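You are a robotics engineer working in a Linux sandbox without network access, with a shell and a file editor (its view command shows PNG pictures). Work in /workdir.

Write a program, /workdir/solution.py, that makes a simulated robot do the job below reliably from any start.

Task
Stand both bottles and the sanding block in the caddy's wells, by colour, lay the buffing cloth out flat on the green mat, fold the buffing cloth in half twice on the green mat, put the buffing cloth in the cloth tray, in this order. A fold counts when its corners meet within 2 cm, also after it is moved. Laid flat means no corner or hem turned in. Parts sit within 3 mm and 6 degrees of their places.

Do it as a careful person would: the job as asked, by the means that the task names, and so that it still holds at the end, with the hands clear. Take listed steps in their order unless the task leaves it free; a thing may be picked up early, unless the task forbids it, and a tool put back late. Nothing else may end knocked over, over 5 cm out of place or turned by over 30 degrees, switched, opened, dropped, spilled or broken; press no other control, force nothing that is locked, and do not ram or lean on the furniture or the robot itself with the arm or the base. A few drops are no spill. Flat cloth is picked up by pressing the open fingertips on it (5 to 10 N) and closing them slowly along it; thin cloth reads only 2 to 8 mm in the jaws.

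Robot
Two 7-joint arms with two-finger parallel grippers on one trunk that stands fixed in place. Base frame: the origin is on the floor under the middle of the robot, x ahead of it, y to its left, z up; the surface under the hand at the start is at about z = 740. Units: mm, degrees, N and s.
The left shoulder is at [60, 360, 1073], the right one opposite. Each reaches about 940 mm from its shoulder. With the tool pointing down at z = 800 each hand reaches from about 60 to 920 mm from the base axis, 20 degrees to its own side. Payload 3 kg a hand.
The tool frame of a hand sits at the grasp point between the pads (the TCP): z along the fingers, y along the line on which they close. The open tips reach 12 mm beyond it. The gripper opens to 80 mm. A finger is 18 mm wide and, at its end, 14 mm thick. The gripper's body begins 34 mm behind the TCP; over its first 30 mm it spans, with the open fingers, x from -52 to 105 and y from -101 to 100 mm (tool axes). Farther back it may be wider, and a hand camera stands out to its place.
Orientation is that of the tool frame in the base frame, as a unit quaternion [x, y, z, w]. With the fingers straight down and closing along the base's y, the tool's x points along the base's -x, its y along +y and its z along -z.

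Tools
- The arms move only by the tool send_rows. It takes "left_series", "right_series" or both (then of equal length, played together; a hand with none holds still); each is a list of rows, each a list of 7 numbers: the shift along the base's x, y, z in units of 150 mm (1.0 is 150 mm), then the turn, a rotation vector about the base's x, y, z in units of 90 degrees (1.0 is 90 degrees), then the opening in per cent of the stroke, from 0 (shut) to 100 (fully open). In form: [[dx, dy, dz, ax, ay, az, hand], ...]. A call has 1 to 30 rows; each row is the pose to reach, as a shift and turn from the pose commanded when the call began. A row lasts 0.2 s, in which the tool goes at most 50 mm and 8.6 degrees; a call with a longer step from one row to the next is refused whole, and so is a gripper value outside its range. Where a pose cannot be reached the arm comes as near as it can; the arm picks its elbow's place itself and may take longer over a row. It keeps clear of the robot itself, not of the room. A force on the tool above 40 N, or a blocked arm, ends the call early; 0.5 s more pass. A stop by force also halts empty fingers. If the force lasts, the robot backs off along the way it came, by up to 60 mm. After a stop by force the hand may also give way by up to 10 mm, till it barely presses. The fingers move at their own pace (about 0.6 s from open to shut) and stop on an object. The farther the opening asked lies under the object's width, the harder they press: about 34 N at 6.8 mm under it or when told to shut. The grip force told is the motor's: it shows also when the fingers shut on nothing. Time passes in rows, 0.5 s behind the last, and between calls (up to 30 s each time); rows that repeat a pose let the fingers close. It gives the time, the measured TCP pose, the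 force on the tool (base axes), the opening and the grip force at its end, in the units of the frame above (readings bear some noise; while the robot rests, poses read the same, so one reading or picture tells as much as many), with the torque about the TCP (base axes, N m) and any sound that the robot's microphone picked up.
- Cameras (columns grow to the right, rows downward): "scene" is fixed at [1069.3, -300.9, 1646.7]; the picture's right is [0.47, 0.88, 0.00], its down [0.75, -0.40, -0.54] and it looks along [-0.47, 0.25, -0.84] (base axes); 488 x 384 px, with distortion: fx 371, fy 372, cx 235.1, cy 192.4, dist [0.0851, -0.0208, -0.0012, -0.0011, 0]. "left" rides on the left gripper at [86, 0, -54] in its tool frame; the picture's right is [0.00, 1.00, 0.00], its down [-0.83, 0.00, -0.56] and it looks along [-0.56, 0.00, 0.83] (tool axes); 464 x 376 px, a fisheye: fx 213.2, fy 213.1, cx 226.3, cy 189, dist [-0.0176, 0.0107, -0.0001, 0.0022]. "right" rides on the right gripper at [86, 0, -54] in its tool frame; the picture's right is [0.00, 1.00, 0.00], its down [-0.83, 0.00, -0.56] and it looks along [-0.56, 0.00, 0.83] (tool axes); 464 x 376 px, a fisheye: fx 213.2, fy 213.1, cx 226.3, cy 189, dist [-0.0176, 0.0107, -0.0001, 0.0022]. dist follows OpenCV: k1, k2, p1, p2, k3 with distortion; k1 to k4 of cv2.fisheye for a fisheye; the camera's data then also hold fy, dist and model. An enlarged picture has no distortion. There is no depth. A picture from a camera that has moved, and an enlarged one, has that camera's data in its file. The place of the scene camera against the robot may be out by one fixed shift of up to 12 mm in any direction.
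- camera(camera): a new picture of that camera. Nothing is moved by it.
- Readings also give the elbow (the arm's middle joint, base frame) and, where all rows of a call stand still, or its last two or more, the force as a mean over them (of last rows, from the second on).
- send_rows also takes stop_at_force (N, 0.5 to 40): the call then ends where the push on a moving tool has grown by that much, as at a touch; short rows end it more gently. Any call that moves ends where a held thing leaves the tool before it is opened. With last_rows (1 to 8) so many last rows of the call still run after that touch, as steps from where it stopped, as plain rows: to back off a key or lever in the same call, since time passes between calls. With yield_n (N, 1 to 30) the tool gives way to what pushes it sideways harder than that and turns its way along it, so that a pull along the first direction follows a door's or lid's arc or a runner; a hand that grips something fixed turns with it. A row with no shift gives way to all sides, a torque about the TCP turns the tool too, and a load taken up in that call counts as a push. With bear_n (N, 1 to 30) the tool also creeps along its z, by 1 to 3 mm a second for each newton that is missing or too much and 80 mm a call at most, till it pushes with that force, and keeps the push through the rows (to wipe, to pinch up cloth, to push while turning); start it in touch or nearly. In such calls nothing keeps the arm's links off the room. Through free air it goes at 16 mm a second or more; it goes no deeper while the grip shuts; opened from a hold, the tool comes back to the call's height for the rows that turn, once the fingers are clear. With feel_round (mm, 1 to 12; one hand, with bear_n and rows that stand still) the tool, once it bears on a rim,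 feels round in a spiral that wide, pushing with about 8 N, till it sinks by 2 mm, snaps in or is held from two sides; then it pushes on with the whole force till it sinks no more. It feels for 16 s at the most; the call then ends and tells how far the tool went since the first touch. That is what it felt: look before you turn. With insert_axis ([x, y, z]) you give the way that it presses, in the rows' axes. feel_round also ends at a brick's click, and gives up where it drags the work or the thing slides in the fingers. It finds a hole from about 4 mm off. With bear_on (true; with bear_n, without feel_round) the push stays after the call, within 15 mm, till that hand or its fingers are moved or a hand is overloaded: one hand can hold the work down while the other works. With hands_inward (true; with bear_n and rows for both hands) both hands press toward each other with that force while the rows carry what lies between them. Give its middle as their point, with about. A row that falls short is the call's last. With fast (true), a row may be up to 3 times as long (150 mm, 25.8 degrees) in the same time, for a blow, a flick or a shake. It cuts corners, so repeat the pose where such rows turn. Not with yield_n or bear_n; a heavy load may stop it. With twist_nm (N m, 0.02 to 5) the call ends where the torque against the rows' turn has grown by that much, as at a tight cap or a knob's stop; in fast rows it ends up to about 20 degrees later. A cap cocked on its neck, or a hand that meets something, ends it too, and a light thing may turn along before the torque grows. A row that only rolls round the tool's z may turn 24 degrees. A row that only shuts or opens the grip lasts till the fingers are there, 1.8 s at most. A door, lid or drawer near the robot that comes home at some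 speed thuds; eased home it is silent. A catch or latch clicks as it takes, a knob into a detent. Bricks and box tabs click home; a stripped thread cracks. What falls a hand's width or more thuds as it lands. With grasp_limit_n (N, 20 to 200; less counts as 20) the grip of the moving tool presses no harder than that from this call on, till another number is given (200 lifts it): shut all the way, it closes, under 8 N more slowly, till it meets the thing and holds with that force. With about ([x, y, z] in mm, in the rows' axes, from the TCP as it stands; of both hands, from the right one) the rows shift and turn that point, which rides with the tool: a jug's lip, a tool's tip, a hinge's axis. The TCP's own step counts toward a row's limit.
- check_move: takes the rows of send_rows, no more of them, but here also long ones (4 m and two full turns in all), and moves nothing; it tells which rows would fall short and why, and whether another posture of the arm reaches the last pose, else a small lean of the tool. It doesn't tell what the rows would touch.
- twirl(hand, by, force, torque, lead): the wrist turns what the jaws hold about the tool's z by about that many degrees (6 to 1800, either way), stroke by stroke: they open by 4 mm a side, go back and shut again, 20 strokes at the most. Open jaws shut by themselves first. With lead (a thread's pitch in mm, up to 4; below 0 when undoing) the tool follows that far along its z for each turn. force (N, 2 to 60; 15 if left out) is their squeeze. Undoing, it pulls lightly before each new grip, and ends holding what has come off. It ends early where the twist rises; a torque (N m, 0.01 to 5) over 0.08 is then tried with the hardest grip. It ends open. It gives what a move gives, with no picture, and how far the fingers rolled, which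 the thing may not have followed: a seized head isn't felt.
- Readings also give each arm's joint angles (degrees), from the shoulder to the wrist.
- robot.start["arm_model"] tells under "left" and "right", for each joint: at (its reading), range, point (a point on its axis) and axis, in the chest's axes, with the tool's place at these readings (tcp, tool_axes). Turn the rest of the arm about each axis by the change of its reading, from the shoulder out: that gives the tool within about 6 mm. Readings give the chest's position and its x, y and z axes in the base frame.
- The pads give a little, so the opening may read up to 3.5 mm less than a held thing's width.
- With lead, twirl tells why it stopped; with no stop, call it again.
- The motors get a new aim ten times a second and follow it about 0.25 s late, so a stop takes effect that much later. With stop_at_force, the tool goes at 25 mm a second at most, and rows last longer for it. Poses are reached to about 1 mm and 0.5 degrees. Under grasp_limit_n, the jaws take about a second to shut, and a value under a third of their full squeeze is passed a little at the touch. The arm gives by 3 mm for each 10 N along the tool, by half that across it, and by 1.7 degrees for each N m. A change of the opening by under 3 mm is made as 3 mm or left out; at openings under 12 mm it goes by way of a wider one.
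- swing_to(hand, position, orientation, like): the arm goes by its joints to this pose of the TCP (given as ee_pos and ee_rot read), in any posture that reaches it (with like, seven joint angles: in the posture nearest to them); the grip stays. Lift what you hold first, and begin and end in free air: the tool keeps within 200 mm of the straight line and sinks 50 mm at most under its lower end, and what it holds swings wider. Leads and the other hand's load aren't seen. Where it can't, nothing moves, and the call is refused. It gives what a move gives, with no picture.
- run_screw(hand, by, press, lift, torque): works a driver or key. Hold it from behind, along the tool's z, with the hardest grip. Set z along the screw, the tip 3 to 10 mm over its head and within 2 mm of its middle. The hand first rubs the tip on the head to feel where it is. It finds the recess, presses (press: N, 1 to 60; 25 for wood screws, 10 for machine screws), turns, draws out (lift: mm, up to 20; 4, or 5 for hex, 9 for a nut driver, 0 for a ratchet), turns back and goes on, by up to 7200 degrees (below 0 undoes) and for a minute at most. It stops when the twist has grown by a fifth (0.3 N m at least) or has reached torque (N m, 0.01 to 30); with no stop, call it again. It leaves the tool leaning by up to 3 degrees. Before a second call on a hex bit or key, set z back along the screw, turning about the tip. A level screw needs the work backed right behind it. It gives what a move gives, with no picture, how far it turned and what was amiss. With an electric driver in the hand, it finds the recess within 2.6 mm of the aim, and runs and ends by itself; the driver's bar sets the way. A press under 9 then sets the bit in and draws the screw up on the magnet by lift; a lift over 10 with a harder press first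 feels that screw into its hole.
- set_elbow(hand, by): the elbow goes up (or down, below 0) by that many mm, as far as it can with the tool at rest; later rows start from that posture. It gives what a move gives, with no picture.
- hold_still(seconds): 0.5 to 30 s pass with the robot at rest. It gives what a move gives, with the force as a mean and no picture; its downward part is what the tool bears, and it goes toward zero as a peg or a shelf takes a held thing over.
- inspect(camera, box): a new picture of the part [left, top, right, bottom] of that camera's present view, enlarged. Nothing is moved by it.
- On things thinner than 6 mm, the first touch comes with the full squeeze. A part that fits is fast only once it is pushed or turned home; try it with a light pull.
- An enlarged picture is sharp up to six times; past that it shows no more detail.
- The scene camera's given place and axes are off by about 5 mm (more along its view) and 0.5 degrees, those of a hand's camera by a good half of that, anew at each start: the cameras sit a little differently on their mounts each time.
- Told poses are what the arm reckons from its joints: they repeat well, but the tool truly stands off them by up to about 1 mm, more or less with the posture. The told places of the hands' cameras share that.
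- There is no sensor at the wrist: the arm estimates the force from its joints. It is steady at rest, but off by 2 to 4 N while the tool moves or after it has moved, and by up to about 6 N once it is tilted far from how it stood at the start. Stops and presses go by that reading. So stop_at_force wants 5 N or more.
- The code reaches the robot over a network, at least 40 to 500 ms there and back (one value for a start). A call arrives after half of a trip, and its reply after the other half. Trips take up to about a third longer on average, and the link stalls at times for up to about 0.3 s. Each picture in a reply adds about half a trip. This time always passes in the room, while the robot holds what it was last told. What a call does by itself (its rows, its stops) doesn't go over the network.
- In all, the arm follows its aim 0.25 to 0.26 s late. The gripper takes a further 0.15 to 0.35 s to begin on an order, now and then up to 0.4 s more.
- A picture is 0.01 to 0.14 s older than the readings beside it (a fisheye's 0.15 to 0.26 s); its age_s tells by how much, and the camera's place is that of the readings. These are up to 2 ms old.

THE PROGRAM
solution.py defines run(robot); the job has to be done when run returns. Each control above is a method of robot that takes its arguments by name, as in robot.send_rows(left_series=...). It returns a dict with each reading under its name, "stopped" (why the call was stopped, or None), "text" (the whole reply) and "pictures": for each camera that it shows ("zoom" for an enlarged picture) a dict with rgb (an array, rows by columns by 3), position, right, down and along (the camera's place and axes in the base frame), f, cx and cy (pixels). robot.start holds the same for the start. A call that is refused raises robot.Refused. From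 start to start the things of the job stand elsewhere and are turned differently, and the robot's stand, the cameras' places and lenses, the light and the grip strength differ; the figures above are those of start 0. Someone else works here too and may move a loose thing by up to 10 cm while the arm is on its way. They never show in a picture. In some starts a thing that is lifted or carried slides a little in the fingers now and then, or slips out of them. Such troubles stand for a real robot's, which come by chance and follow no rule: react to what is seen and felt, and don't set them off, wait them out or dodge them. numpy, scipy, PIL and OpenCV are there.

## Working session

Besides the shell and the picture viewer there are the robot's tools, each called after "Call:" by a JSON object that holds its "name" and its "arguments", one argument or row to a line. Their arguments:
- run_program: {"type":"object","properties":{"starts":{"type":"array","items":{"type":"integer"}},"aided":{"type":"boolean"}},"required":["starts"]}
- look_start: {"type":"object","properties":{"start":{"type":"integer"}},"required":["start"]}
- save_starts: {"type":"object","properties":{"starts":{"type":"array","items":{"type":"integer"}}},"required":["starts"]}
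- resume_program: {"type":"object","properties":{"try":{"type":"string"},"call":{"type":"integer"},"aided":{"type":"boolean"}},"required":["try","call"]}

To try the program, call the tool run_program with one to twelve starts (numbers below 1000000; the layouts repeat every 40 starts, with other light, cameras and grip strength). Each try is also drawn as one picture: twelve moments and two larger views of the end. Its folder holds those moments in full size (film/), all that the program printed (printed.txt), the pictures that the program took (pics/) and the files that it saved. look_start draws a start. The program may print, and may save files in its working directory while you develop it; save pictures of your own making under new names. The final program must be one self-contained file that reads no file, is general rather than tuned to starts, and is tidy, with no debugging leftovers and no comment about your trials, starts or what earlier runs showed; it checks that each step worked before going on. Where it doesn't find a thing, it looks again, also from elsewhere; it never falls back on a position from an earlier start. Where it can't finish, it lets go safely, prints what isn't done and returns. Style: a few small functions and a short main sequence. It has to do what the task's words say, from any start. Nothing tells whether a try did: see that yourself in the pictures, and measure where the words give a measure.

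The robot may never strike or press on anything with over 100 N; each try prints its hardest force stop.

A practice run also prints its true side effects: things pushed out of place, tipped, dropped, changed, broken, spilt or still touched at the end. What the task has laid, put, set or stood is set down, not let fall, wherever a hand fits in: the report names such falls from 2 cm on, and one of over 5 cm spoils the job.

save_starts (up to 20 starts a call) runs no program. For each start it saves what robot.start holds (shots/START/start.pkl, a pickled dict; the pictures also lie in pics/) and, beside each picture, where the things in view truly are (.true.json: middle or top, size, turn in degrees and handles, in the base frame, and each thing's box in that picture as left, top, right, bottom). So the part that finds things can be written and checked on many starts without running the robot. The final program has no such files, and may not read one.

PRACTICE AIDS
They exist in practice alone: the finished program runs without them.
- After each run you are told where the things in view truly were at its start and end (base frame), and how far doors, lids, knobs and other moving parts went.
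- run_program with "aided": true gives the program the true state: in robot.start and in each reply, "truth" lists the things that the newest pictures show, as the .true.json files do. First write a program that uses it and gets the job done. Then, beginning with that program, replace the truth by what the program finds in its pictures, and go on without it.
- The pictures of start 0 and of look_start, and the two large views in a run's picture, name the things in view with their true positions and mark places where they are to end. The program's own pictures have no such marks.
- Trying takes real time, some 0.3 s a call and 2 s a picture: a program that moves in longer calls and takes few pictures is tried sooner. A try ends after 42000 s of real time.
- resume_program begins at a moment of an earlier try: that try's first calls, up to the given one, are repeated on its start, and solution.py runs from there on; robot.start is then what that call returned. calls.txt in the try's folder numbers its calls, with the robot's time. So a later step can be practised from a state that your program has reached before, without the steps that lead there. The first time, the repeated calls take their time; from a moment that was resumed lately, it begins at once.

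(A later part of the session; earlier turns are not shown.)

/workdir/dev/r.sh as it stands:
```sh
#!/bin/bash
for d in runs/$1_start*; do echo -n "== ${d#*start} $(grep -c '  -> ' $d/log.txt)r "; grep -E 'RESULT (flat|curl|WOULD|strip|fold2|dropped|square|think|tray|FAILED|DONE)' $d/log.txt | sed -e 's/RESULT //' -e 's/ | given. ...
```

Call:
{"name": "run_program", "arguments": {
  "starts": [160,162,166,167,168,172,173,174,176,177,178,179],
  "aided": true
}}

```text
start 160: the program ran to its end; ended at 1138 s after 449 calls; force stops 1, the hardest at 59 N; side effects: none; picture: runs/197_start160/film.png
truly, at the start (base frame, mm): polish bottle middle [852.0, -316.0, 790.0], turned -155.0 degrees; sealant bottle middle [525.0, -319.0, 786.0], turned 58.0 degrees; sanding block middle [676.0, -437.0, 763.0], turned -91.0 degrees; buffing cloth middle [568.0, 45.0, 763.0], its own corners [[608.0, -19.0, 743.0], [663.0, 52.0, 767.0], [519.0, 28.0, 743.0], [504.0, -41.0, 753.0]], 22% lying open; green mat top [609.0, -15.0, 742.0], turned 90.0 degrees; cloth tray top [691.0, 353.0, 744.0], turned 73.0 degrees; wiring chart middle [322.0, -806.0, 930.0], turned 90.0 degrees; breakout box middle [477.0, -806.0, 786.0], turned 90.0 degrees; left lamp cluster middle [486.0, -1011.0, 804.0], turned 90.0 degrees; green plug middle [583.0, -730.0, 746.0], turned 90.0 degrees; right lamp cluster middle [485.0, -601.0, 804.0], turned 90.0 degrees; blue plug middle [583.0, -680.0, 746.0], turned 90.0 degrees; blue plug middle [583.0, -630.0, 746.0], turned 90.0 degrees; red plug middle [583.0, -580.0, 746.0], turned 90.0 degrees; cloth tray middle [691.0, 353.0, 752.0], turned 73.0 degrees; blue test lead middle [702.0, -655.0, 742.0]
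truly, at the end (base frame, mm): polish bottle middle [741.0, -285.0, 798.0], turned -39.0 degrees; sealant bottle middle [684.0, -285.0, 794.0], turned 27.0 degrees; sanding block middle [623.0, -285.0, 771.0], turned 0.0 degrees; buffing cloth middle [700.0, 363.0, 749.0], its own corners [[616.0, 302.0, 746.0], [619.0, 314.0, 751.0], [621.0, 310.0, 745.0], [622.0, 300.0, 745.0]], 26% lying open; green mat top [609.0, -15.0, 742.0], turned 90.0 degrees; cloth tray top [691.0, 353.0, 744.0], turned 73.0 degrees; right lamp cluster middle [485.0, -601.0, 804.0], turned 90.0 degrees

start 162: the program ran to its end; ended at 994 s after 468 calls; force stops 2, the hardest at 57 N; side effects: none; picture: runs/197_start162/film.png
truly, at the start (base frame, mm): polish bottle middle [721.0, -370.0, 790.0], turned 135.0 degrees; sealant bottle middle [567.0, -362.0, 786.0], turned -12.0 degrees; sanding block middle [612.0, -292.0, 763.0], turned 175.0 degrees; buffing cloth middle [644.0, 59.0, 766.0], its own corners [[698.0, 51.0, 743.0], [709.0, 138.0, 757.0], [622.0, 4.0, 762.0], [640.0, -50.0, 743.0]], 21% lying open; green mat top [634.0, 75.0, 742.0], turned 92.0 degrees; cloth tray top [601.0, 428.0, 744.0], turned 91.0 degrees; wiring chart middle [367.0, -723.0, 930.0], turned 92.0 degrees; left lamp cluster middle [537.0, -923.0, 804.0], turned 92.0 degrees; breakout box middle [522.0, -719.0, 786.0], turned 92.0 degrees; cloth tray middle [601.0, 428.0, 752.0], turned 91.0 degrees; green plug middle [626.0, -640.0, 746.0], turned 92.0 degrees; right lamp cluster middle [525.0, -513.0, 804.0], turned 92.0 degrees; blue plug middle [625.0, -590.0, 746.0], turned 92.0 degrees; blue plug middle [624.0, -540.0, 746.0], turned 92.0 degrees
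truly, at the end (base frame, mm): polish bottle middle [774.0, -191.0, 798.0], turned 118.0 degrees; sealant bottle middle [715.0, -194.0, 794.0], turned 91.0 degrees; sanding block middle [654.0, -195.0, 771.0], turned -178.0 degrees; buffing cloth middle [607.0, 434.0, 748.0], its own corners [[541.0, 360.0, 747.0], [538.0, 363.0, 745.0], [539.0, 369.0, 751.0], [539.0, 358.0, 751.0]], 27% lying open; green mat top [634.0, 75.0, 742.0], turned 92.0 degrees; cloth tray top [601.0, 428.0, 744.0], turned 91.0 degrees; right lamp cluster middle [525.0, -513.0, 804.0], turned 92.0 degrees; wiring chart middle [367.0, -723.0, 930.0], turned 92.0 degrees

start 166: the program ran to its end; ended at 3614 s after 1520 calls; force stops 56, the hardest at 62 N; side effects: none; picture: runs/197_start166/film.png
truly, at the start (base frame, mm): polish bottle middle [523.0, 111.0, 790.0], turned 143.0 degrees; sealant bottle middle [874.0, 12.0, 786.0], turned 113.0 degrees; sanding block middle [604.0, 213.0, 763.0], turned -174.0 degrees; buffing cloth middle [796.0, -281.0, 759.0], its own corners [[747.0, -244.0, 743.0], [695.0, -300.0, 768.0], [840.0, -295.0, 743.0], [838.0, -186.0, 743.0]], 27% lying open; green mat top [748.0, -235.0, 742.0], turned -104.0 degrees; cloth tray top [692.0, -598.0, 744.0], turned -119.0 degrees
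truly, at the end (base frame, mm): polish bottle middle [683.0, 59.0, 798.0], turned 169.0 degrees; sealant bottle middle [739.0, 45.0, 794.0], turned -175.0 degrees; sanding block middle [800.0, 31.0, 771.0], turned -14.0 degrees; buffing cloth middle [678.0, -156.0, 770.0], its own corners [[687.0, -54.0, 770.0], [718.0, -136.0, 809.0], [715.0, -255.0, 750.0], [645.0, -195.0, 743.0]], 17% lying open; green mat top [748.0, -235.0, 742.0], turned -104.0 degrees; cloth tray top [692.0, -598.0, 744.0], turned -119.0 degrees
The job is not done: time

start 167: the program ran to its end; ended at 1045 s after 455 calls; force stops 0; side effects: none; picture: runs/197_start167/film.png
truly, at the start (base frame, mm): polish bottle middle [906.0, -380.0, 790.0], turned 58.0 degrees; sealant bottle middle [674.0, -316.0, 786.0], turned 119.0 degrees; sanding block middle [645.0, -245.0, 763.0], turned -7.0 degrees; buffing cloth middle [686.0, 74.0, 761.0], its own corners [[751.0, 56.0, 743.0], [772.0, 138.0, 759.0], [653.0, 61.0, 759.0], [629.0, -25.0, 752.0]], 23% lying open; green mat top [705.0, 66.0, 742.0], turned 96.0 degrees; cloth tray top [700.0, 440.0, 744.0], turned 76.0 degrees; wiring chart middle [498.0, -750.0, 930.0], turned 96.0 degrees; right lamp cluster middle [640.0, -529.0, 804.0], turned 96.0 degrees; breakout box middle [652.0, -734.0, 786.0], turned 96.0 degrees
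truly, at the end (base frame, mm): polish bottle middle [863.0, -187.0, 798.0], turned 93.0 degrees; sealant bottle middle [806.0, -190.0, 794.0], turned 94.0 degrees; sanding block middle [745.0, -194.0, 771.0], turned -176.0 degrees; buffing cloth middle [702.0, 446.0, 749.0], its own corners [[618.0, 397.0, 753.0], [617.0, 393.0, 751.0], [617.0, 393.0, 748.0], [617.0, 399.0, 747.0]], 25% lying open; green mat top [705.0, 66.0, 742.0], turned 96.0 degrees; cloth tray top [700.0, 440.0, 744.0], turned 76.0 degrees; wiring chart middle [498.0, -750.0, 930.0], turned 96.0 degrees; right lamp cluster middle [640.0, -529.0, 804.0], turned 96.0 degrees

start 168: the program crashed; ended at 158 s after 74 calls; force stops 0; side effects: none; picture: runs/197_start168/film.png
truly, at the start (base frame, mm): polish bottle middle [382.0, 305.0, 790.0], turned 10.0 degrees; sealant bottle middle [746.0, 487.0, 786.0], turned 31.0 degrees; sanding block middle [570.0, 453.0, 763.0], turned -23.0 degrees; buffing cloth middle [795.0, 211.0, 761.0], its own corners [[737.0, 230.0, 743.0], [708.0, 159.0, 754.0], [852.0, 227.0, 746.0], [837.0, 322.0, 754.0]], 24% lying open; green mat top [728.0, 127.0, 742.0], turned -80.0 degrees; cloth tray top [667.0, -244.0, 744.0], turned -74.0 degrees; cloth tray middle [667.0, -244.0, 752.0], turned -74.0 degrees; blue test lead middle [531.0, 743.0, 742.0]
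truly, at the end (base frame, mm): polish bottle middle [595.0, 286.0, 792.0], turned 109.0 degrees; sealant bottle middle [608.0, 380.0, 794.0], turned 61.0 degrees; sanding block middle [670.0, 391.0, 771.0], turned 10.0 degrees; buffing cloth middle [795.0, 211.0, 761.0], its own corners [[737.0, 230.0, 743.0], [708.0, 159.0, 754.0], [852.0, 227.0, 746.0], [837.0, 322.0, 754.0]], 24% lying open; green mat top [728.0, 127.0, 742.0], turned -80.0 degrees; cloth tray top [667.0, -244.0, 744.0], turned -74.0 degrees; polishing caddy middle [613.0, 381.0, 754.0], turned 10.0 degrees; red test lead middle [548.0, 644.0, 742.0]; red plug middle [669.0, 639.0, 746.0], turned -80.0 degrees; red plug middle [661.0, 688.0, 746.0], turned -80.0 degrees; right lamp cluster middle [754.0, 725.0, 804.0], turned -80.0 degrees; blue plug middle [653.0, 738.0, 746.0], turned -80.0 degrees; blue test lead middle [531.0, 743.0, 742.0]
TypeError: only length-1 arrays can be converted to Python scalars

The above exception was the direct cause of the following exception:

Traceback (most recent call last):
  File "solution.py", line 2035, in run
    rig.obstacles = caddy = fill_caddy(rig, mat, tray)
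                            ~~~~~~~~~~^^^^^^^^^^^^^^^^
  File "solution.py", line 923, in fill_caddy
    stand_up(rig, hand, part, obstacles)
    ~~~~~~~~^^^^^^^^^^^^^^^^^^^^^^^^^^^^
  File "solution.py", line 874, in stand_up
    nudge(rig, part.place[:2], away, 35 * away, BENCH + part.shape.top - 3)
    ~~~~~^^^^^^^^^^^^^^^^^^^^^^^^^^^^^^^^^^^^^^^^^^^^^^^^^^^^^^^^^^^^^^^^^^
  File "solution.py", line 1386, in nudge
    for q in [resting(pose(xy, 0, yaw_for(h, xy, heading(inward) + turn), tilt * outward(h, xy), 0), floor)]]
              ~~~~~~~^^^^^^^^^^^^^^^^^^^^^^^^^^^^^^^^^^^^^^^^^^^^^^^^^^^^^^^^^^^^^^^^^^^^^^^^^^^^^^^^^^^^^^
  File "solution.py", line 1227, in resting
    return changed(q, z=floor + np.abs(tool_rot(q).as_matrix()[2]) @ [9, q[6] / 2 + FINGER, TIP])
  File "solution.py", line 95, in changed
    q[where] = value
    ~^^^^^^^
ValueError: setting an array element with a sequence.

start 172: the program crashed; ended at 113 s after 52 calls; force stops 0; side effects: none; picture: runs/197_start172/film.png
truly, at the start (base frame, mm): polish bottle middle [434.0, 390.0, 790.0], turned -80.0 degrees; sealant bottle middle [597.0, 360.0, 786.0], turned -23.0 degrees; sanding block middle [666.0, 415.0, 763.0], turned 30.0 degrees; buffing cloth middle [685.0, 35.0, 764.0], its own corners [[624.0, 109.0, 743.0], [599.0, 32.0, 760.0], [769.0, 46.0, 743.0], [734.0, 107.0, 764.0]], 22% lying open; green mat top [680.0, 2.0, 742.0], turned -88.0 degrees; cloth tray top [650.0, -344.0, 744.0], turned -91.0 degrees; polishing caddy middle [600.0, 270.0, 754.0], turned 2.0 degrees; red test lead middle [570.0, 539.0, 742.0]; red plug middle [690.0, 518.0, 746.0], turned -88.0 degrees; red plug middle [688.0, 568.0, 746.0], turned -88.0 degrees; blue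 test lead middle [567.0, 639.0, 742.0]; cloth tray middle [650.0, -344.0, 752.0], turned -91.0 degrees; blue plug middle [686.0, 618.0, 746.0], turned -88.0 degrees; right lamp cluster middle [785.0, 591.0, 804.0], turned -88.0 degrees; blue plug middle [685.0, 668.0, 746.0], turned -88.0 degrees
truly, at the end (base frame, mm): polish bottle middle [538.0, 268.0, 798.0], turned -97.0 degrees; sealant bottle middle [597.0, 360.0, 786.0], turned -23.0 degrees; sanding block middle [659.0, 272.0, 771.0], turned 2.0 degrees; buffing cloth middle [685.0, 35.0, 764.0], its own corners [[624.0, 109.0, 743.0], [599.0, 32.0, 760.0], [769.0, 46.0, 743.0], [734.0, 107.0, 764.0]], 22% lying open; green mat top [680.0, 2.0, 742.0], turned -88.0 degrees; cloth tray top [650.0, -344.0, 744.0], turned -91.0 degrees; polishing caddy middle [600.0, 270.0, 754.0], turned 2.0 degrees; red test lead middle [570.0, 539.0, 742.0]; red plug middle [690.0, 518.0, 746.0], turned -88.0 degrees; red plug middle [688.0, 568.0, 746.0], turned -88.0 degrees; right lamp cluster middle [785.0, 591.0, 804.0], turned -88.0 degrees; blue plug middle [686.0, 618.0, 746.0], turned -88.0 degrees; blue test lead middle [567.0, 639.0, 742.0]
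TypeError: only length-1 arrays can be converted to Python scalars

The above exception was the direct cause of the following exception:

Traceback (most recent call last):
  File "solution.py", line 2035, in run
    rig.obstacles = caddy = fill_caddy(rig, mat, tray)
                            ~~~~~~~~~~^^^^^^^^^^^^^^^^
  File "solution.py", line 923, in fill_caddy
    stand_up(rig, hand, part, obstacles)
    ~~~~~~~~^^^^^^^^^^^^^^^^^^^^^^^^^^^^
  File "solution.py", line 874, in stand_up
    nudge(rig, part.place[:2], away, 35 * away, BENCH + part.shape.top - 3)
    ~~~~~^^^^^^^^^^^^^^^^^^^^^^^^^^^^^^^^^^^^^^^^^^^^^^^^^^^^^^^^^^^^^^^^^^
  File "solution.py", line 1386, in nudge
    for q in [resting(pose(xy, 0, yaw_for(h, xy, heading(inward) + turn), tilt * outward(h, xy), 0), floor)]]
              ~~~~~~~^^^^^^^^^^^^^^^^^^^^^^^^^^^^^^^^^^^^^^^^^^^^^^^^^^^^^^^^^^^^^^^^^^^^^^^^^^^^^^^^^^^^^^
  File "solution.py", line 1227, in resting
    return changed(q, z=floor + np.abs(tool_rot(q).as_matrix()[2]) @ [9, q[6] / 2 + FINGER, TIP])
  File "solution.py", line 95, in changed
    q[where] = value
    ~^^^^^^^
ValueError: setting an array element with a sequence.

start 173: the program ran to its end; ended at 755 s after 360 calls; force stops 0; side effects: none; picture: runs/197_start173/film.png
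truly, at the start (base frame, mm): polish bottle middle [783.0, -376.0, 790.0], turned 135.0 degrees; sealant bottle middle [525.0, -263.0, 786.0], turned -147.0 degrees; sanding block middle [700.0, -372.0, 763.0], turned 3.0 degrees; buffing cloth middle [554.0, -41.0, 761.0], its own corners [[608.0, -47.0, 743.0], [618.0, 29.0, 766.0], [522.0, -80.0, 743.0], [559.0, -147.0, 748.0]], 23% lying open; green mat top [638.0, 34.0, 742.0], turned 88.0 degrees; cloth tray top [811.0, 352.0, 744.0], turned 83.0 degrees; wiring chart middle [324.0, -746.0, 930.0], turned 88.0 degrees; left lamp cluster middle [481.0, -956.0, 804.0], turned 88.0 degrees; breakout box middle [479.0, -751.0, 786.0], turned 88.0 degrees; green plug middle [588.0, -680.0, 746.0], turned 88.0 degrees; blue plug middle [590.0, -630.0, 746.0], turned 88.0 degrees; right lamp cluster middle [494.0, -547.0, 804.0], turned 88.0 degrees; blue plug middle [591.0, -580.0, 746.0], turned 88.0 degrees; cloth tray middle [811.0, 352.0, 752.0], turned 83.0 degrees; blue test lead middle [709.0, -609.0, 742.0]
truly, at the end (base frame, mm): polish bottle middle [762.0, -240.0, 798.0], turned 146.0 degrees; sealant bottle middle [705.0, -238.0, 794.0], turned 129.0 degrees; sanding block middle [643.0, -236.0, 771.0], turned -1.0 degrees; buffing cloth middle [816.0, 364.0, 749.0], its own corners [[739.0, 302.0, 746.0], [735.0, 306.0, 745.0], [735.0, 309.0, 749.0], [740.0, 298.0, 747.0]], 26% lying open; green mat top [638.0, 34.0, 742.0], turned 88.0 degrees; cloth tray top [811.0, 352.0, 744.0], turned 83.0 degrees; right lamp cluster middle [494.0, -547.0, 804.0], turned 88.0 degrees; wiring chart middle [324.0, -746.0, 930.0], turned 88.0 degrees

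start 174: the program ran to its end; ended at 653 s after 296 calls; force stops 0; side effects: none; picture: runs/197_start174/film.png
truly, at the start (base frame, mm): polish bottle middle [871.0, -199.0, 790.0], turned -47.0 degrees; sealant bottle middle [648.0, -206.0, 786.0], turned 137.0 degrees; sanding block middle [717.0, -303.0, 763.0], turned -109.0 degrees; buffing cloth middle [632.0, 199.0, 761.0], its own corners [[674.0, 166.0, 743.0], [711.0, 243.0, 762.0], [582.0, 173.0, 743.0], [610.0, 106.0, 743.0]], 22% lying open; green mat top [709.0, 166.0, 742.0], turned 81.0 degrees; cloth tray top [820.0, 501.0, 744.0], turned 94.0 degrees; right lamp cluster middle [498.0, -394.0, 804.0], turned 81.0 degrees; red plug middle [605.0, -339.0, 746.0], turned 81.0 degrees; red plug middle [598.0, -388.0, 746.0], turned 81.0 degrees; red test lead middle [719.0, -382.0, 742.0]; blue plug middle [590.0, -438.0, 746.0], turned 81.0 degrees; polishing caddy middle [738.0, -111.0, 754.0], turned 171.0 degrees; blue plug middle [583.0, -487.0, 746.0], turned 81.0 degrees; blue test lead middle [704.0, -481.0, 742.0]; green plug middle [575.0, -537.0, 746.0], turned 81.0 degrees
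truly, at the end (base frame, mm): polish bottle middle [800.0, -121.0, 798.0], turned -19.0 degrees; sealant bottle middle [744.0, -112.0, 794.0], turned 82.0 degrees; sanding block middle [681.0, -102.0, 771.0], turned -8.0 degrees; buffing cloth middle [823.0, 511.0, 749.0], its own corners [[762.0, 438.0, 755.0], [762.0, 435.0, 753.0], [762.0, 430.0, 750.0], [757.0, 433.0, 745.0]], 26% lying open; green mat top [709.0, 166.0, 742.0], turned 81.0 degrees; cloth tray top [820.0, 501.0, 744.0], turned 94.0 degrees; wiring chart middle [305.0, -572.0, 930.0], turned 81.0 degrees; right lamp cluster middle [498.0, -394.0, 804.0], turned 81.0 degrees; breakout box middle [458.0, -595.0, 786.0], turned 81.0 degrees

start 176: the program ran to its end; ended at 1957 s after 839 calls; force stops 0; side effects: none; picture: runs/197_start176/film.png
truly, at the start (base frame, mm): polish bottle middle [577.0, 442.0, 790.0], turned 43.0 degrees; sealant bottle middle [776.0, 553.0, 786.0], turned -138.0 degrees; sanding block middle [706.0, 540.0, 763.0], turned -161.0 degrees; buffing cloth middle [726.0, 51.0, 761.0], its own corners [[687.0, 90.0, 743.0], [637.0, 21.0, 757.0], [748.0, 90.0, 748.0], [761.0, 142.0, 745.0]], 20% lying open; green mat top [739.0, 107.0, 742.0], turned -79.0 degrees; cloth tray top [715.0, -262.0, 744.0], turned -65.0 degrees; blue test lead middle [530.0, 719.0, 742.0]; cloth tray middle [715.0, -262.0, 752.0], turned -65.0 degrees; red test lead middle [549.0, 621.0, 742.0]
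truly, at the end (base frame, mm): polish bottle middle [558.0, 347.0, 798.0], turned 63.0 degrees; sealant bottle middle [616.0, 358.0, 794.0], turned 141.0 degrees; sanding block middle [676.0, 370.0, 771.0], turned 11.0 degrees; buffing cloth middle [722.0, -263.0, 750.0], its own corners [[634.0, -225.0, 754.0], [641.0, -211.0, 759.0], [638.0, -216.0, 747.0], [635.0, -226.0, 748.0]], 26% lying open; green mat top [739.0, 107.0, 742.0], turned -79.0 degrees; cloth tray top [715.0, -262.0, 744.0], turned -65.0 degrees

start 177: the program ran to its end; ended at 781 s after 367 calls; force stops 0; side effects: none; picture: runs/197_start177/film.png
truly, at the start (base frame, mm): polish bottle middle [415.0, 230.0, 790.0], turned 165.0 degrees; sealant bottle middle [756.0, 223.0, 786.0], turned -2.0 degrees; sanding block middle [703.0, 303.0, 763.0], turned -20.0 degrees; buffing cloth middle [708.0, -157.0, 763.0], its own corners [[641.0, -127.0, 743.0], [624.0, -213.0, 756.0], [750.0, -129.0, 743.0], [723.0, -56.0, 744.0]], 23% lying open; green mat top [688.0, -132.0, 742.0], turned -95.0 degrees; cloth tray top [635.0, -473.0, 744.0], turned -107.0 degrees; cloth tray middle [635.0, -473.0, 752.0], turned -107.0 degrees; blue test lead middle [648.0, 513.0, 742.0]; red test lead middle [641.0, 414.0, 742.0]
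truly, at the end (base frame, mm): polish bottle middle [578.0, 148.0, 798.0], turned -150.0 degrees; sealant bottle middle [636.0, 143.0, 794.0], turned 32.0 degrees; sanding block middle [697.0, 138.0, 771.0], turned -5.0 degrees; buffing cloth middle [644.0, -482.0, 749.0], its own corners [[606.0, -388.0, 749.0], [609.0, -393.0, 752.0], [603.0, -396.0, 754.0], [604.0, -387.0, 747.0]], 26% lying open; green mat top [688.0, -132.0, 742.0], turned -95.0 degrees; cloth tray top [635.0, -473.0, 744.0], turned -107.0 degrees

start 178: the program ran to its end; ended at 1713 s after 746 calls; force stops 2, the hardest at 55 N; side effects: none; picture: runs/197_start178/film.png
truly, at the start (base frame, mm): polish bottle middle [940.0, -252.0, 790.0], turned -38.0 degrees; sealant bottle middle [683.0, -404.0, 786.0], turned -77.0 degrees; sanding block middle [752.0, -359.0, 763.0], turned 88.0 degrees; buffing cloth middle [674.0, 37.0, 765.0], its own corners [[719.0, -6.0, 743.0], [745.0, 62.0, 767.0], [589.0, 20.0, 743.0], [618.0, -48.0, 757.0]], 22% lying open; green mat top [653.0, 34.0, 742.0], turned 97.0 degrees; cloth tray top [626.0, 388.0, 744.0], turned 98.0 degrees; wiring chart middle [455.0, -784.0, 930.0], turned 97.0 degrees; cloth tray middle [626.0, 388.0, 752.0], turned 98.0 degrees; right lamp cluster middle [595.0, -562.0, 804.0], turned 97.0 degrees; breakout box middle [609.0, -766.0, 786.0], turned 97.0 degrees
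truly, at the end (base frame, mm): polish bottle middle [816.0, -219.0, 798.0], turned -92.0 degrees; sealant bottle middle [758.0, -226.0, 794.0], turned 78.0 degrees; sanding block middle [695.0, -233.0, 771.0], turned 6.0 degrees; buffing cloth middle [627.0, 391.0, 751.0], its own corners [[579.0, 303.0, 755.0], [567.0, 318.0, 759.0], [570.0, 315.0, 745.0], [576.0, 307.0, 750.0]], 25% lying open; green mat top [653.0, 34.0, 742.0], turned 97.0 degrees; cloth tray top [626.0, 388.0, 744.0], turned 98.0 degrees; right lamp cluster middle [595.0, -562.0, 804.0], turned 97.0 degrees

start 179: the program ran to its end; ended at 2631 s after 1149 calls; force stops 4, the hardest at 59 N; side effects: none; picture: runs/197_start179/film.png
truly, at the start (base frame, mm): polish bottle middle [782.0, -337.0, 790.0], turned -44.0 degrees; sealant bottle middle [570.0, -417.0, 786.0], turned 25.0 degrees; sanding block middle [668.0, -325.0, 763.0], turned -177.0 degrees; buffing cloth middle [602.0, 72.0, 761.0], its own corners [[646.0, 25.0, 743.0], [697.0, 83.0, 753.0], [543.0, 54.0, 743.0], [544.0, -17.0, 744.0]], 23% lying open; green mat top [613.0, 19.0, 742.0], turned 89.0 degrees; cloth tray top [669.0, 390.0, 744.0], turned 82.0 degrees; cloth tray middle [669.0, 390.0, 752.0], turned 82.0 degrees; polishing caddy middle [678.0, -252.0, 754.0], turned 179.0 degrees; red plug middle [575.0, -496.0, 746.0], turned 89.0 degrees; right lamp cluster middle [476.0, -564.0, 804.0], turned 89.0 degrees; red plug middle [574.0, -546.0, 746.0], turned 89.0 degrees; red test lead middle [693.0, -523.0, 742.0]; blue plug middle [573.0, -596.0, 746.0], turned 89.0 degrees; blue plug middle [572.0, -646.0, 746.0], turned 89.0 degrees; blue test lead middle [692.0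, -623.0, 742.0]
truly, at the end (base frame, mm): polish bottle middle [739.0, -254.0, 798.0], turned -92.0 degrees; sealant bottle middle [682.0, -252.0, 794.0], turned 41.0 degrees; sanding block middle [620.0, -251.0, 771.0], turned 179.0 degrees; buffing cloth middle [680.0, 391.0, 750.0], its own corners [[603.0, 331.0, 747.0], [606.0, 334.0, 753.0], [596.0, 334.0, 751.0], [617.0, 341.0, 747.0]], 25% lying open; green mat top [613.0, 19.0, 742.0], turned 89.0 degrees; cloth tray top [669.0, 390.0, 744.0], turned 82.0 degrees; right lamp cluster middle [476.0, -564.0, 804.0], turned 89.0 degrees
```

```bash
cd /workdir; dev/r.sh 197 | sed 's/WOULD //g; s/ratchet/r/g; s/FAILED [^;]*/X/g' | sed -E 's/[AB] [^;]*;//g'
```

```text
== 160 5r F1.0;D 1.3 3.4;f 3.1 3.6 30;SQ 5,-2,1 -2,8,3 -5,3,6 =12/12~21 n91 et16 es16 eh11;sweep;SQ 5,-2,0 -1,8,1 -5,9,4 =14/15~13 eh11;T 3,-2,1 1,4,2 -16,7,7 =20/21~20 n92 eh7;T 13,-7,0 14,-2,1 -3,2,6 =18/19~16 eh8;r 18 22;T 10,-3,0 9,3,1 -3,3,6 =14/16~14 eh8;DONE (14, 16);
== 162 5r F1.0;f 2.6 3.1 30;SQ -1,1,1 7,9,4 -19,15,6 =26/26~25 n91 es7 eh7;r 0 15;SQ -2,1,1 9,7,5 -6,10,4 =15/15~17 eh8;T -1,-1,3 -0,1,6 -15,4,5 =16/16~19 eb7;T 1,-3,3 4,-4,8 -10,-2,6 =14/14~15;T 3,-3,2 9,-4,7 -6,-1,5 =15/15~15;r 11 14;T 3,-3,2 5,-1,6 -6,-1,6 =11/11~14 eh8;DONE (11, 11);
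== 166 94r F0.97;D 1.8 2.9;X;X;X;
== 167 6r F0.95;f 2.7 2.7 30;SQ 1,-3,1 -1,-0,6 -11,-4,6 =13/14~18;SQ 2,-2,1 0,1,4 -2,0,6 =5/7~10;T 4,-2,1 -6,-5,4 -16,-5,5 =20/20~22;T 6,-2,1 6,-2,4 2,-1,6 =6/7~9;DONE (6, 7);
== 168 0r 
== 172 0r 
== 173 4r F0.98;f 2.5 3.4 30;SQ 5,-6,0 9,-5,2 2,-7,5 =11/11~13;T 2,-4,1 2,-5,3 -26,5,6 =30/30~28;r 0 28;T 3,-5,1 7,-6,2 -3,0,4 =12/12~12;DONE (12, 12);
== 174 3r F1.0;f 3.0 3.0 30;SQ 3,-3,6 -4,2,8 -8,-3,9 =11/12~13;T 2,-4,6 -11,-6,8 -21,-8,7 =23/23~24 n93;r 0 20;T 3,-5,5 -2,-5,8 -5,-5,10 =8/12~12;DONE (8, 12);
== 176 16r F0.97;X;F0.98;f 2.3 2.3 15;SQ -2,1,1 -15,8,15 -23,12,10 =26/28~25 n88 es12 eh13;SQ 8,-5,0 5,-2,11 -3,-0,8 =12/15~14 es9;T 5,-6,0 -3,-4,12 -11,3,8 =18/20~19 n93 es8;T 7,-8,-1 6,-7,11 -2,-0,7 =12/14~14;r 19 22;T 6,-5,0 3,-5,13 -7,4,8 =16/17~16 es8 eh8;T 8,-6,-1 7,-7,12 -3,3,7 =15/17~16 n91 es7;r 17 22;T 11,-8,-2 10,-9,12 -1,1,6 =15/18~16 n91 es9;r 25 30;T 8,-6,-1 12,-11,11 1,1,6 =16/20~13 es12;DONE (16, 20);
== 177 3r F0.98;f 3.1 2.9 30;SQ -0,1,2 -11,-2,7 -23,-6,10 =24/26~26 n90 eh10;SQ 2,2,2 1,3,6 -1,3,9 =4/9~9;T -0,-2,1 -8,-9,4 -21,-5,4 =21/22~23;r 0 18;T -0,-2,2 -4,-7,5 -9,-2,7 =9/11~12;DONE (9, 11);
== 178 20r F0.95;f 2.8 10.1 30;SQ 4,-6,3 2,-8,18 -18,-4,19 =22/27~28 n83 es8 eh8;sweep;SQ 4,-6,4 5,-4,6 -12,4,11 =19/20~19 n91;SQ 10,-9,3 13,-8,5 -3,0,12 =18/19~17 n92;r 18 22;SQ 6,-5,6 7,-2,8 -2,1,13 =10/13~14 n92;T 4,-6,4 5,-11,9 -13,-3,12 =19/20~20 n88 es7;T 9,-6,4 13,-8,9 -3,2,13 =19/20~15 n92;r 11 14;T 9,-5,5 13,-7,10 -3,2,14 =19/20~16 n91;DONE (19, 20);
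== 179 15r F0.98;f 3.1 2.2 30;SQ 8,-3,0 -24,24,2 -26,4,10 =42/42~33 n89 es19 eh18;SQ 24,-10,0 1,23,0 6,-4,8 =40/40~27 es21;r 27 30;SQ 24,-10,0 3,22,0 9,-6,9 =39/39~34;r 19 14;SQ 30,-23,0 8,14,0 11,-13,9 =43/43~35 n93 es9 eh12;X;F0.99;f 3.1 2.6 30;SQ -10,-3,1 -8,15,9 -15,-3,12 =19/20~23 n79;sweep2;SQ -10,-2,1 -5,15,6 -8,9,8 =18/19~18 eh9;SQ -4,-10,1 1,7,7 -2,-1,9 =17/18~14 eh10;T -16,-12,-1 -19,6,6 -21,-0,7 =21/22~23 n92 eh14;T -12,-11,1 -2,10,4 -4,2,7 =23/23~15 eh12;T -12,-12,0 -2,7,4 -3,-2,6 =22/22~15 eh12;DONE (22, 22);
```

```bash
cd /workdir && cat src/c2_parts.py && wc -l src/*.py
```

```text
# ---------------------------------------------------------------- filling the caddy

PLAY = 22.0             # by which the open fingers are wider than a part
SKIM, SLIDE = 10.0, 21.0        # room under a carried part: over the bench, and over things, as it may slide in the fingers


def holding(hand, shape, place, yaw, tilt, depth):
    """The pose that holds a part at a place; the fingers tilt about the line on which they close."""
    width = shape.size[1 if shape.round or abs(wrap(yaw - place[3], 180)) < 45 else 0]
    return pose(place, place[2] + shape.top - depth, yaw_for(hand, place, yaw), tilt * way(yaw), width + PLAY)


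def easiest(hand, poses, obstacles, failed):
    return min(((awkwardness(hand, q, obstacles) + 40 * sum(norm(q - f) < 15 for f in failed), q) for q in poses), key=first)


def best_grasp(hand, part, seat, obstacles):
    """The cost and the two poses of the best way to take a part and to seat it."""
    shape, options = part.shape, []
    grips = [(range(0, 360, 15), d) for d in (28, 21)] if shape.round else [((0, 180), 9), ((90, 270), 9)]
    for tilt in (0, -12, 12, -24, 24, -36, 36, -45, -54):
        if options and min(o[0] for o in options) < abs(tilt) / 3:
            break
        for rank, (turns, depth) in enumerate(grips):
            (to_take, take), (to_give, give) = (
                easiest(hand, [holding(hand, shape, p, p[3] + turn, tilt, depth) for turn in turns], obstacles, part.failed)
                for p in (part.place, seat))
            options.append((to_take + to_give + abs(tilt) / 3 + 8 * rank, take, give))
    return min(options, key=lambda o: o[0])


def surroundings(part, parts, caddy, clutter, seated=()):
    """Points over all that stands round a part, with some of the others thought of as seated."""
    others = [p for p in parts if p is not part]
    return np.vstack([clutter] + [put(p.sleeve[1::2], caddy) for p in others]
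                     + [put(p.shape.skin, p.seat(caddy) if p in seated else p.place) for p in others])


def next_part(hand, parts, loose, caddy, clutter):
    """Picks the order that leaves the hand most room. Returns its first part with its cost and poses."""
    orders = [[(p, frozenset(order[:i])) for i, p in enumerate(order)] for order in itertools.permutations(loose)]
    plans = {(p, done): best_grasp(hand, p, p.seat(caddy), surroundings(p, parts, caddy, clutter, done))
             for p, done in set(itertools.chain(*orders))}
    order = min(orders, key=lambda steps: sum(plans[s][0] for s in steps))
    log('order', [(s[0].name, round(plans[s][0])) for s in order])
    return (order[0][0], *plans[order[0]])


def grips(rig, hand, q):
    """Whether the fingers press on a thing as wide as the one that a pose was made for."""
    return abs(rig.opening(hand) + 1 - (q[6] - PLAY)) < 5 and rig.read[hand + '_gripper_force'] > 8


def take_part(rig, hand, part, q):
    """Hovers over a part, makes sure that it is still there, and grips it."""
    rig.move({hand: [changed(q, z=BENCH + 290), changed(q, z=BENCH + 180)]})
    if not rig.move({hand: [changed(q, z=BENCH + part.shape.top + 28)]}, hold=2, exact=True, stop_at_force=12):
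        cam = picture(rig, hand)
        score, place = fit_part(cam, colour_mask(cam['rgb'], part.colour), part.shape, part.place)
        turn = 0 if part.shape.round else place[3] - part.place[3]
        log('hover', part.name, (place - part.place).round(1), round(score, 2), q.round())
        dbg_pic(rig, 'hover')
        q = changed(q, xy=put(q[:3] - part.place[:3], [*place[:3], turn])[:2], yaw=q[3] + turn,
                    lean=q[4:6] @ way(q[3]) * way(q[3] + turn))
        if (score > 0.5 and norm(place[:2] - part.place[:2]) < 14
                and not rig.move({hand: [q]}, step=20, exact=True, stop_at_force=10)):
            rig.grip([hand], [q[6] - PLAY + 4, 0, 0])
            log('grip', rig.opening(hand), rig.read[hand + '_gripper_force'], rig.pos(hand))
            if grips(rig, hand, q):
                return True
            rig.grip([hand], [q[6]])
    part.failed.append(q)
    rig.rise(hand, BENCH + 180)
    return False


def headroom(q, radius, obstacles):
    """How far a hand has to be lifted for itself, and a part that stands within this radius under it, to clear everything."""
    under = obstacles[np.linalg.norm(obstacles[:, :2] - q[:2], axis=1) < radius + 12, 2]
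    lift = max([SKIM, *(under - BENCH + SLIDE)])
    while lift < 130 and clearance(changed(q, z=q[2] + lift, gap=q[6] - PLAY), obstacles) < 9:
        lift += 12
    return min(lift, 150)


def carry_way(radius, start, goal, vias, obstacles):
    """Poses that carry a part by way of some points, no higher than what is in the way calls for."""
    corners = np.array([start[:2], *vias, goal[:2]])
    run = np.r_[0, np.cumsum(np.linalg.norm(np.diff(corners, axis=0), axis=1))]
    turns = np.array([(q[3], q[4:6] @ way(q[3])) for q in (start, goal)])
    count, foot = 3 + int(max(norm(turns[1] - turns[0]) / 7, run[-1] / 22)), min(start[2], goal[2])
    path = [pose([np.interp(t, run, c) for c in corners.T], foot, yaw, tilt * way(yaw), goal[6])
            for t, (yaw, tilt) in zip(np.linspace(0, run[-1], count), np.linspace(*turns, count))]
    lifts = [headroom(q, radius, obstacles) for q in path]
    return [changed(q, z=foot + lift, gap=0) for q, lift in zip(path, ndimage.maximum_filter1d(lifts, 3))]


def take_back(rig, hand, path, start):
    """Carries a part, if it is still held, back along its path and sets it down where it was taken."""
    if rig.opening(hand) > 15:
        reached = np.argmin([norm(q - rig.measured(hand, 0)) for q in path])
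        rig.move({hand: [changed(q, z=q[2] + SLIDE) for q in path[reached::-1]]}, step=28, exact=True)
        rig.move({hand: [start]}, step=5, exact=True, stop_at_force=8)


def lower_part(rig, hand, goal):
    """Lowers the held part till it stands. If it meets a rim, tries to either side and then feels round for the hole.
    Tells whether it went down; only one that met no rim may end high, as it may have slid in the fingers."""
    def height():
        return rig.pos(hand)[2] - goal[2]

    if rig.move({hand: [changed(goal, z=goal[2] + 20 + SLIDE, gap=0)]}, step=20, exact=True) or not grips(rig, hand, goal):
        return False
    rig.move({hand: [changed(goal, z=goal[2] - 2, gap=0)]}, step=3, exact=True, stop_at_force=7)
    log('seat', (rig.pos(hand) - goal[:3]).round(1), rig.read[hand + '_ft_force'])
    met_rim = height() > 13
    for shift in (3.5, -3.5, 0):
        if 2 < height() < (22 if shift else 13) and grips(rig, hand, goal):
            q = changed(rig.measured(hand, 0), z=rig.pos(hand)[2] + 3)
            aside = changed(q, xy=goal[:2] + shift * way(goal[3])) if height() > 13 else q
            rig.move({hand: [q, aside]}, step=3, exact=True)
            rig.move({hand: [changed(aside, z=goal[2] - 2)]}, step=2, exact=True, stop_at_force=7 if height() > 16 else 14)
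            log('pushed', (rig.pos(hand) - goal[:3]).round(1))
    if 13 < height() < 26 and grips(rig, hand, goal):
        rig.grip([hand], [0] * 3, bear_n=10, feel_round=6, insert_axis=[0, 0, -1])
        log('felt', (rig.pos(hand) - goal[:3]).round(1))
    return height() <= (2.5 if met_rim else 13)


def release_part(rig, hand, q):
    rig.grip([hand], [min(max(rig.opening(hand), q[6] - PLAY - 3) + 16, 80)])
    rig.rise(hand, max(rig.pos(hand)[2], BENCH + 170))


def seat_part(rig, hand, part, take, give, beside, obstacles):
    """Takes a part into its well from the side. One that has slid in the fingers or will not go in is stood back
    on the bench. Tells whether it was held all the way."""
    if not take_part(rig, hand, part, take):
        return False
    start, gate = rig.aim[hand], give[:2] + 75 * beside
    detour, radius = 90 * left_of(unit(gate - start[:2])), np.linalg.norm(part.shape.body[:, :2], axis=1).max()
    path = min((carry_way(radius, start, give, vias, obstacles) for vias in
                ([], [gate], *([(start[:2] + gate) / 2 + k * detour, gate] for k in (-1, 1)))),
               key=lambda poses: sum(q[2] - start[2] + 10 for q in poses))
    stopped = rig.move({hand: path}, step=28, exact=True)
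    log('carried', [int(q[2] - start[2]) for q in path], rig.opening(hand))
    if stopped or not grips(rig, hand, give) or not lower_part(rig, hand, give):
        take_back(rig, hand, path, start)
    kept = grips(rig, hand, give)
    release_part(rig, hand, give)
    return kept


def ways_up(hand, shape, place, obstacles):
    """Costs and poses for taking a fallen part near its top and setting it down upright."""
    xy = place[:2] + (shape.size[0] / 2 - 9) * way(place[3])
    low, high = shape.top / 2 if len(shape.pieces) > 1 else shape.top - 9, shape.size[0] - 9
    spots = [xy] + [xy + 60 * way(a) for a in range(0, 360, 60)]
    for flip, tilt in itertools.product((1, -1), (10, 20, 28, 36, 45)):
        yaw, gap = place[3] + 90 - 90 * flip, shape.size[1] + PLAY
        after = flip * min(90 - tilt, 62 if high < 50 else 80)
        take = pose(xy, BENCH + low, yaw_for(hand, xy, yaw), -flip * tilt * way(yaw), gap)
        gives = [pose(s, BENCH + high + 1, yaw_for(hand, s, a), after * way(a), gap)
                 for s in spots if np.linalg.norm(obstacles[:, :2] - s, axis=1).min() > 55 or s is xy
                 for a in heading(flip * outward(hand, s)) + np.arange(-60, 61, 20)]
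        cost, give = min(((awkwardness(hand, q, obstacles) + max(0, stretch(hand, changed(q, lean=(0, 0))) - ARM_SPAN + 30), q)
                          for q in gives), key=first)
        yield cost + awkwardness(hand, take, obstacles) + 90 - tilt - 0.7 * abs(after), take, give


def stand_up(rig, hand, part, obstacles):
    """Turns a fallen part upright. One that lies where the hand cannot do that is slid toward a better place instead."""
    def best(shift):
        return min(ways_up(hand, part.shape, part.place + [*shift, 0, 0], obstacles), key=first)

    cost, take, give = best((0, 0))
    log('stand up', round(cost), take.round(), give.round())
    if cost > 200:
        away, rig.obstacles = min(map(way, range(0, 360, 45)), key=lambda w: best(35 * w)[0]), obstacles
        nudge(rig, part.place[:2], away, 35 * away, BENCH + part.shape.top - 3)
        rig.obstacles = NOTHING
        park(rig)
    elif take_part(rig, hand, part, take):
        start = rig.aim[hand]
        path = carry_way(part.shape.size[0], changed(start, z=give[2] + 12), changed(give, z=give[2] + 12), [], obstacles)
        if rig.move({hand: path}, step=28, exact=True):
            take_back(rig, hand, path, start)
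        else:
            rig.move({hand: [changed(give, z=give[2] - 3, gap=0)]}, step=5, exact=True, stop_at_force=6)
        log('stood', [int(q[2] - give[2]) for q in path], (rig.pos(hand) - give[:3]).round())
        release_part(rig, hand, give)


def fill_caddy(rig, mat, tray):
    """Stands the three parts in their wells. Returns points all over the filled caddy."""
    side = -np.sign(mat.local(tray.centre)[1])
    hand, around = 'left' if side > 0 else 'right', mat.at(0, side * 310)
    parts = make_parts()
    loose, misses, calibrated = parts, 0, False
    for attempt in range(24):
        cam = look_over_parts(rig, hand, around, misses)
        dbg_pic(rig, 'wide')
        caddy = spot_caddy(cam, parts, around)
        misses += 1
        if misses > 7:
            break
        if caddy is None:
            continue
        around = (mat.at(0, side * 330) + caddy[:2]) / 2
        if not calibrated:
            calibrated = calibrate(rig, hand, parts, caddy)
            cam = remounted(cam, rig.mount[hand])
        caddy, loose = check_caddy(rig, hand, parts, caddy)
        sleeves = np.vstack([put(p.sleeve[1::2], caddy) for p in parts])
        if not loose:
            return np.vstack([put(p.shape.skin, p.place) for p in parts] + [sleeves])
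        if not all(spot_part(cam, p, caddy) for p in loose):
            continue
        misses, clutter = 0, spot_clutter(cam, caddy, mat)
        if parts[0] in loose and parts[0].upset:
            find_block_top(rig, hand, parts[0], attempt < 16)
        rig.settle(hand, ELBOW_IN)
        fallen, upright = ([p for p in loose if p.shape.fallen == state] for state in (True, False))
        part, cost, take, give = next_part(hand, parts, upright, caddy, clutter) if upright else [np.inf] * 4
        if fallen and cost > 100:
            part = fallen[attempt % len(fallen)]
        obstacles = np.vstack([surroundings(part, parts, caddy, clutter), sleeves])
        if part.shape.fallen:
            stand_up(rig, hand, part, obstacles)
        else:
            part.upset |= not seat_part(rig, hand, part, take, give, side * mat.axes[1], obstacles)
    raise Failed('not in the caddy: ' + ', '.join(p.name for p in loose))
   293 src/a_core.py
   186 src/b_see.py
   213 src/c1_partsee.py
   234 src/c2_parts.py
   165 src/d1_clothsee.py
   113 src/d2_stack.py
   220 src/e_hold.py
   273 src/f_spread.py
   290 src/g_fold.py
    55 src/h_main.py
  2042 total
```

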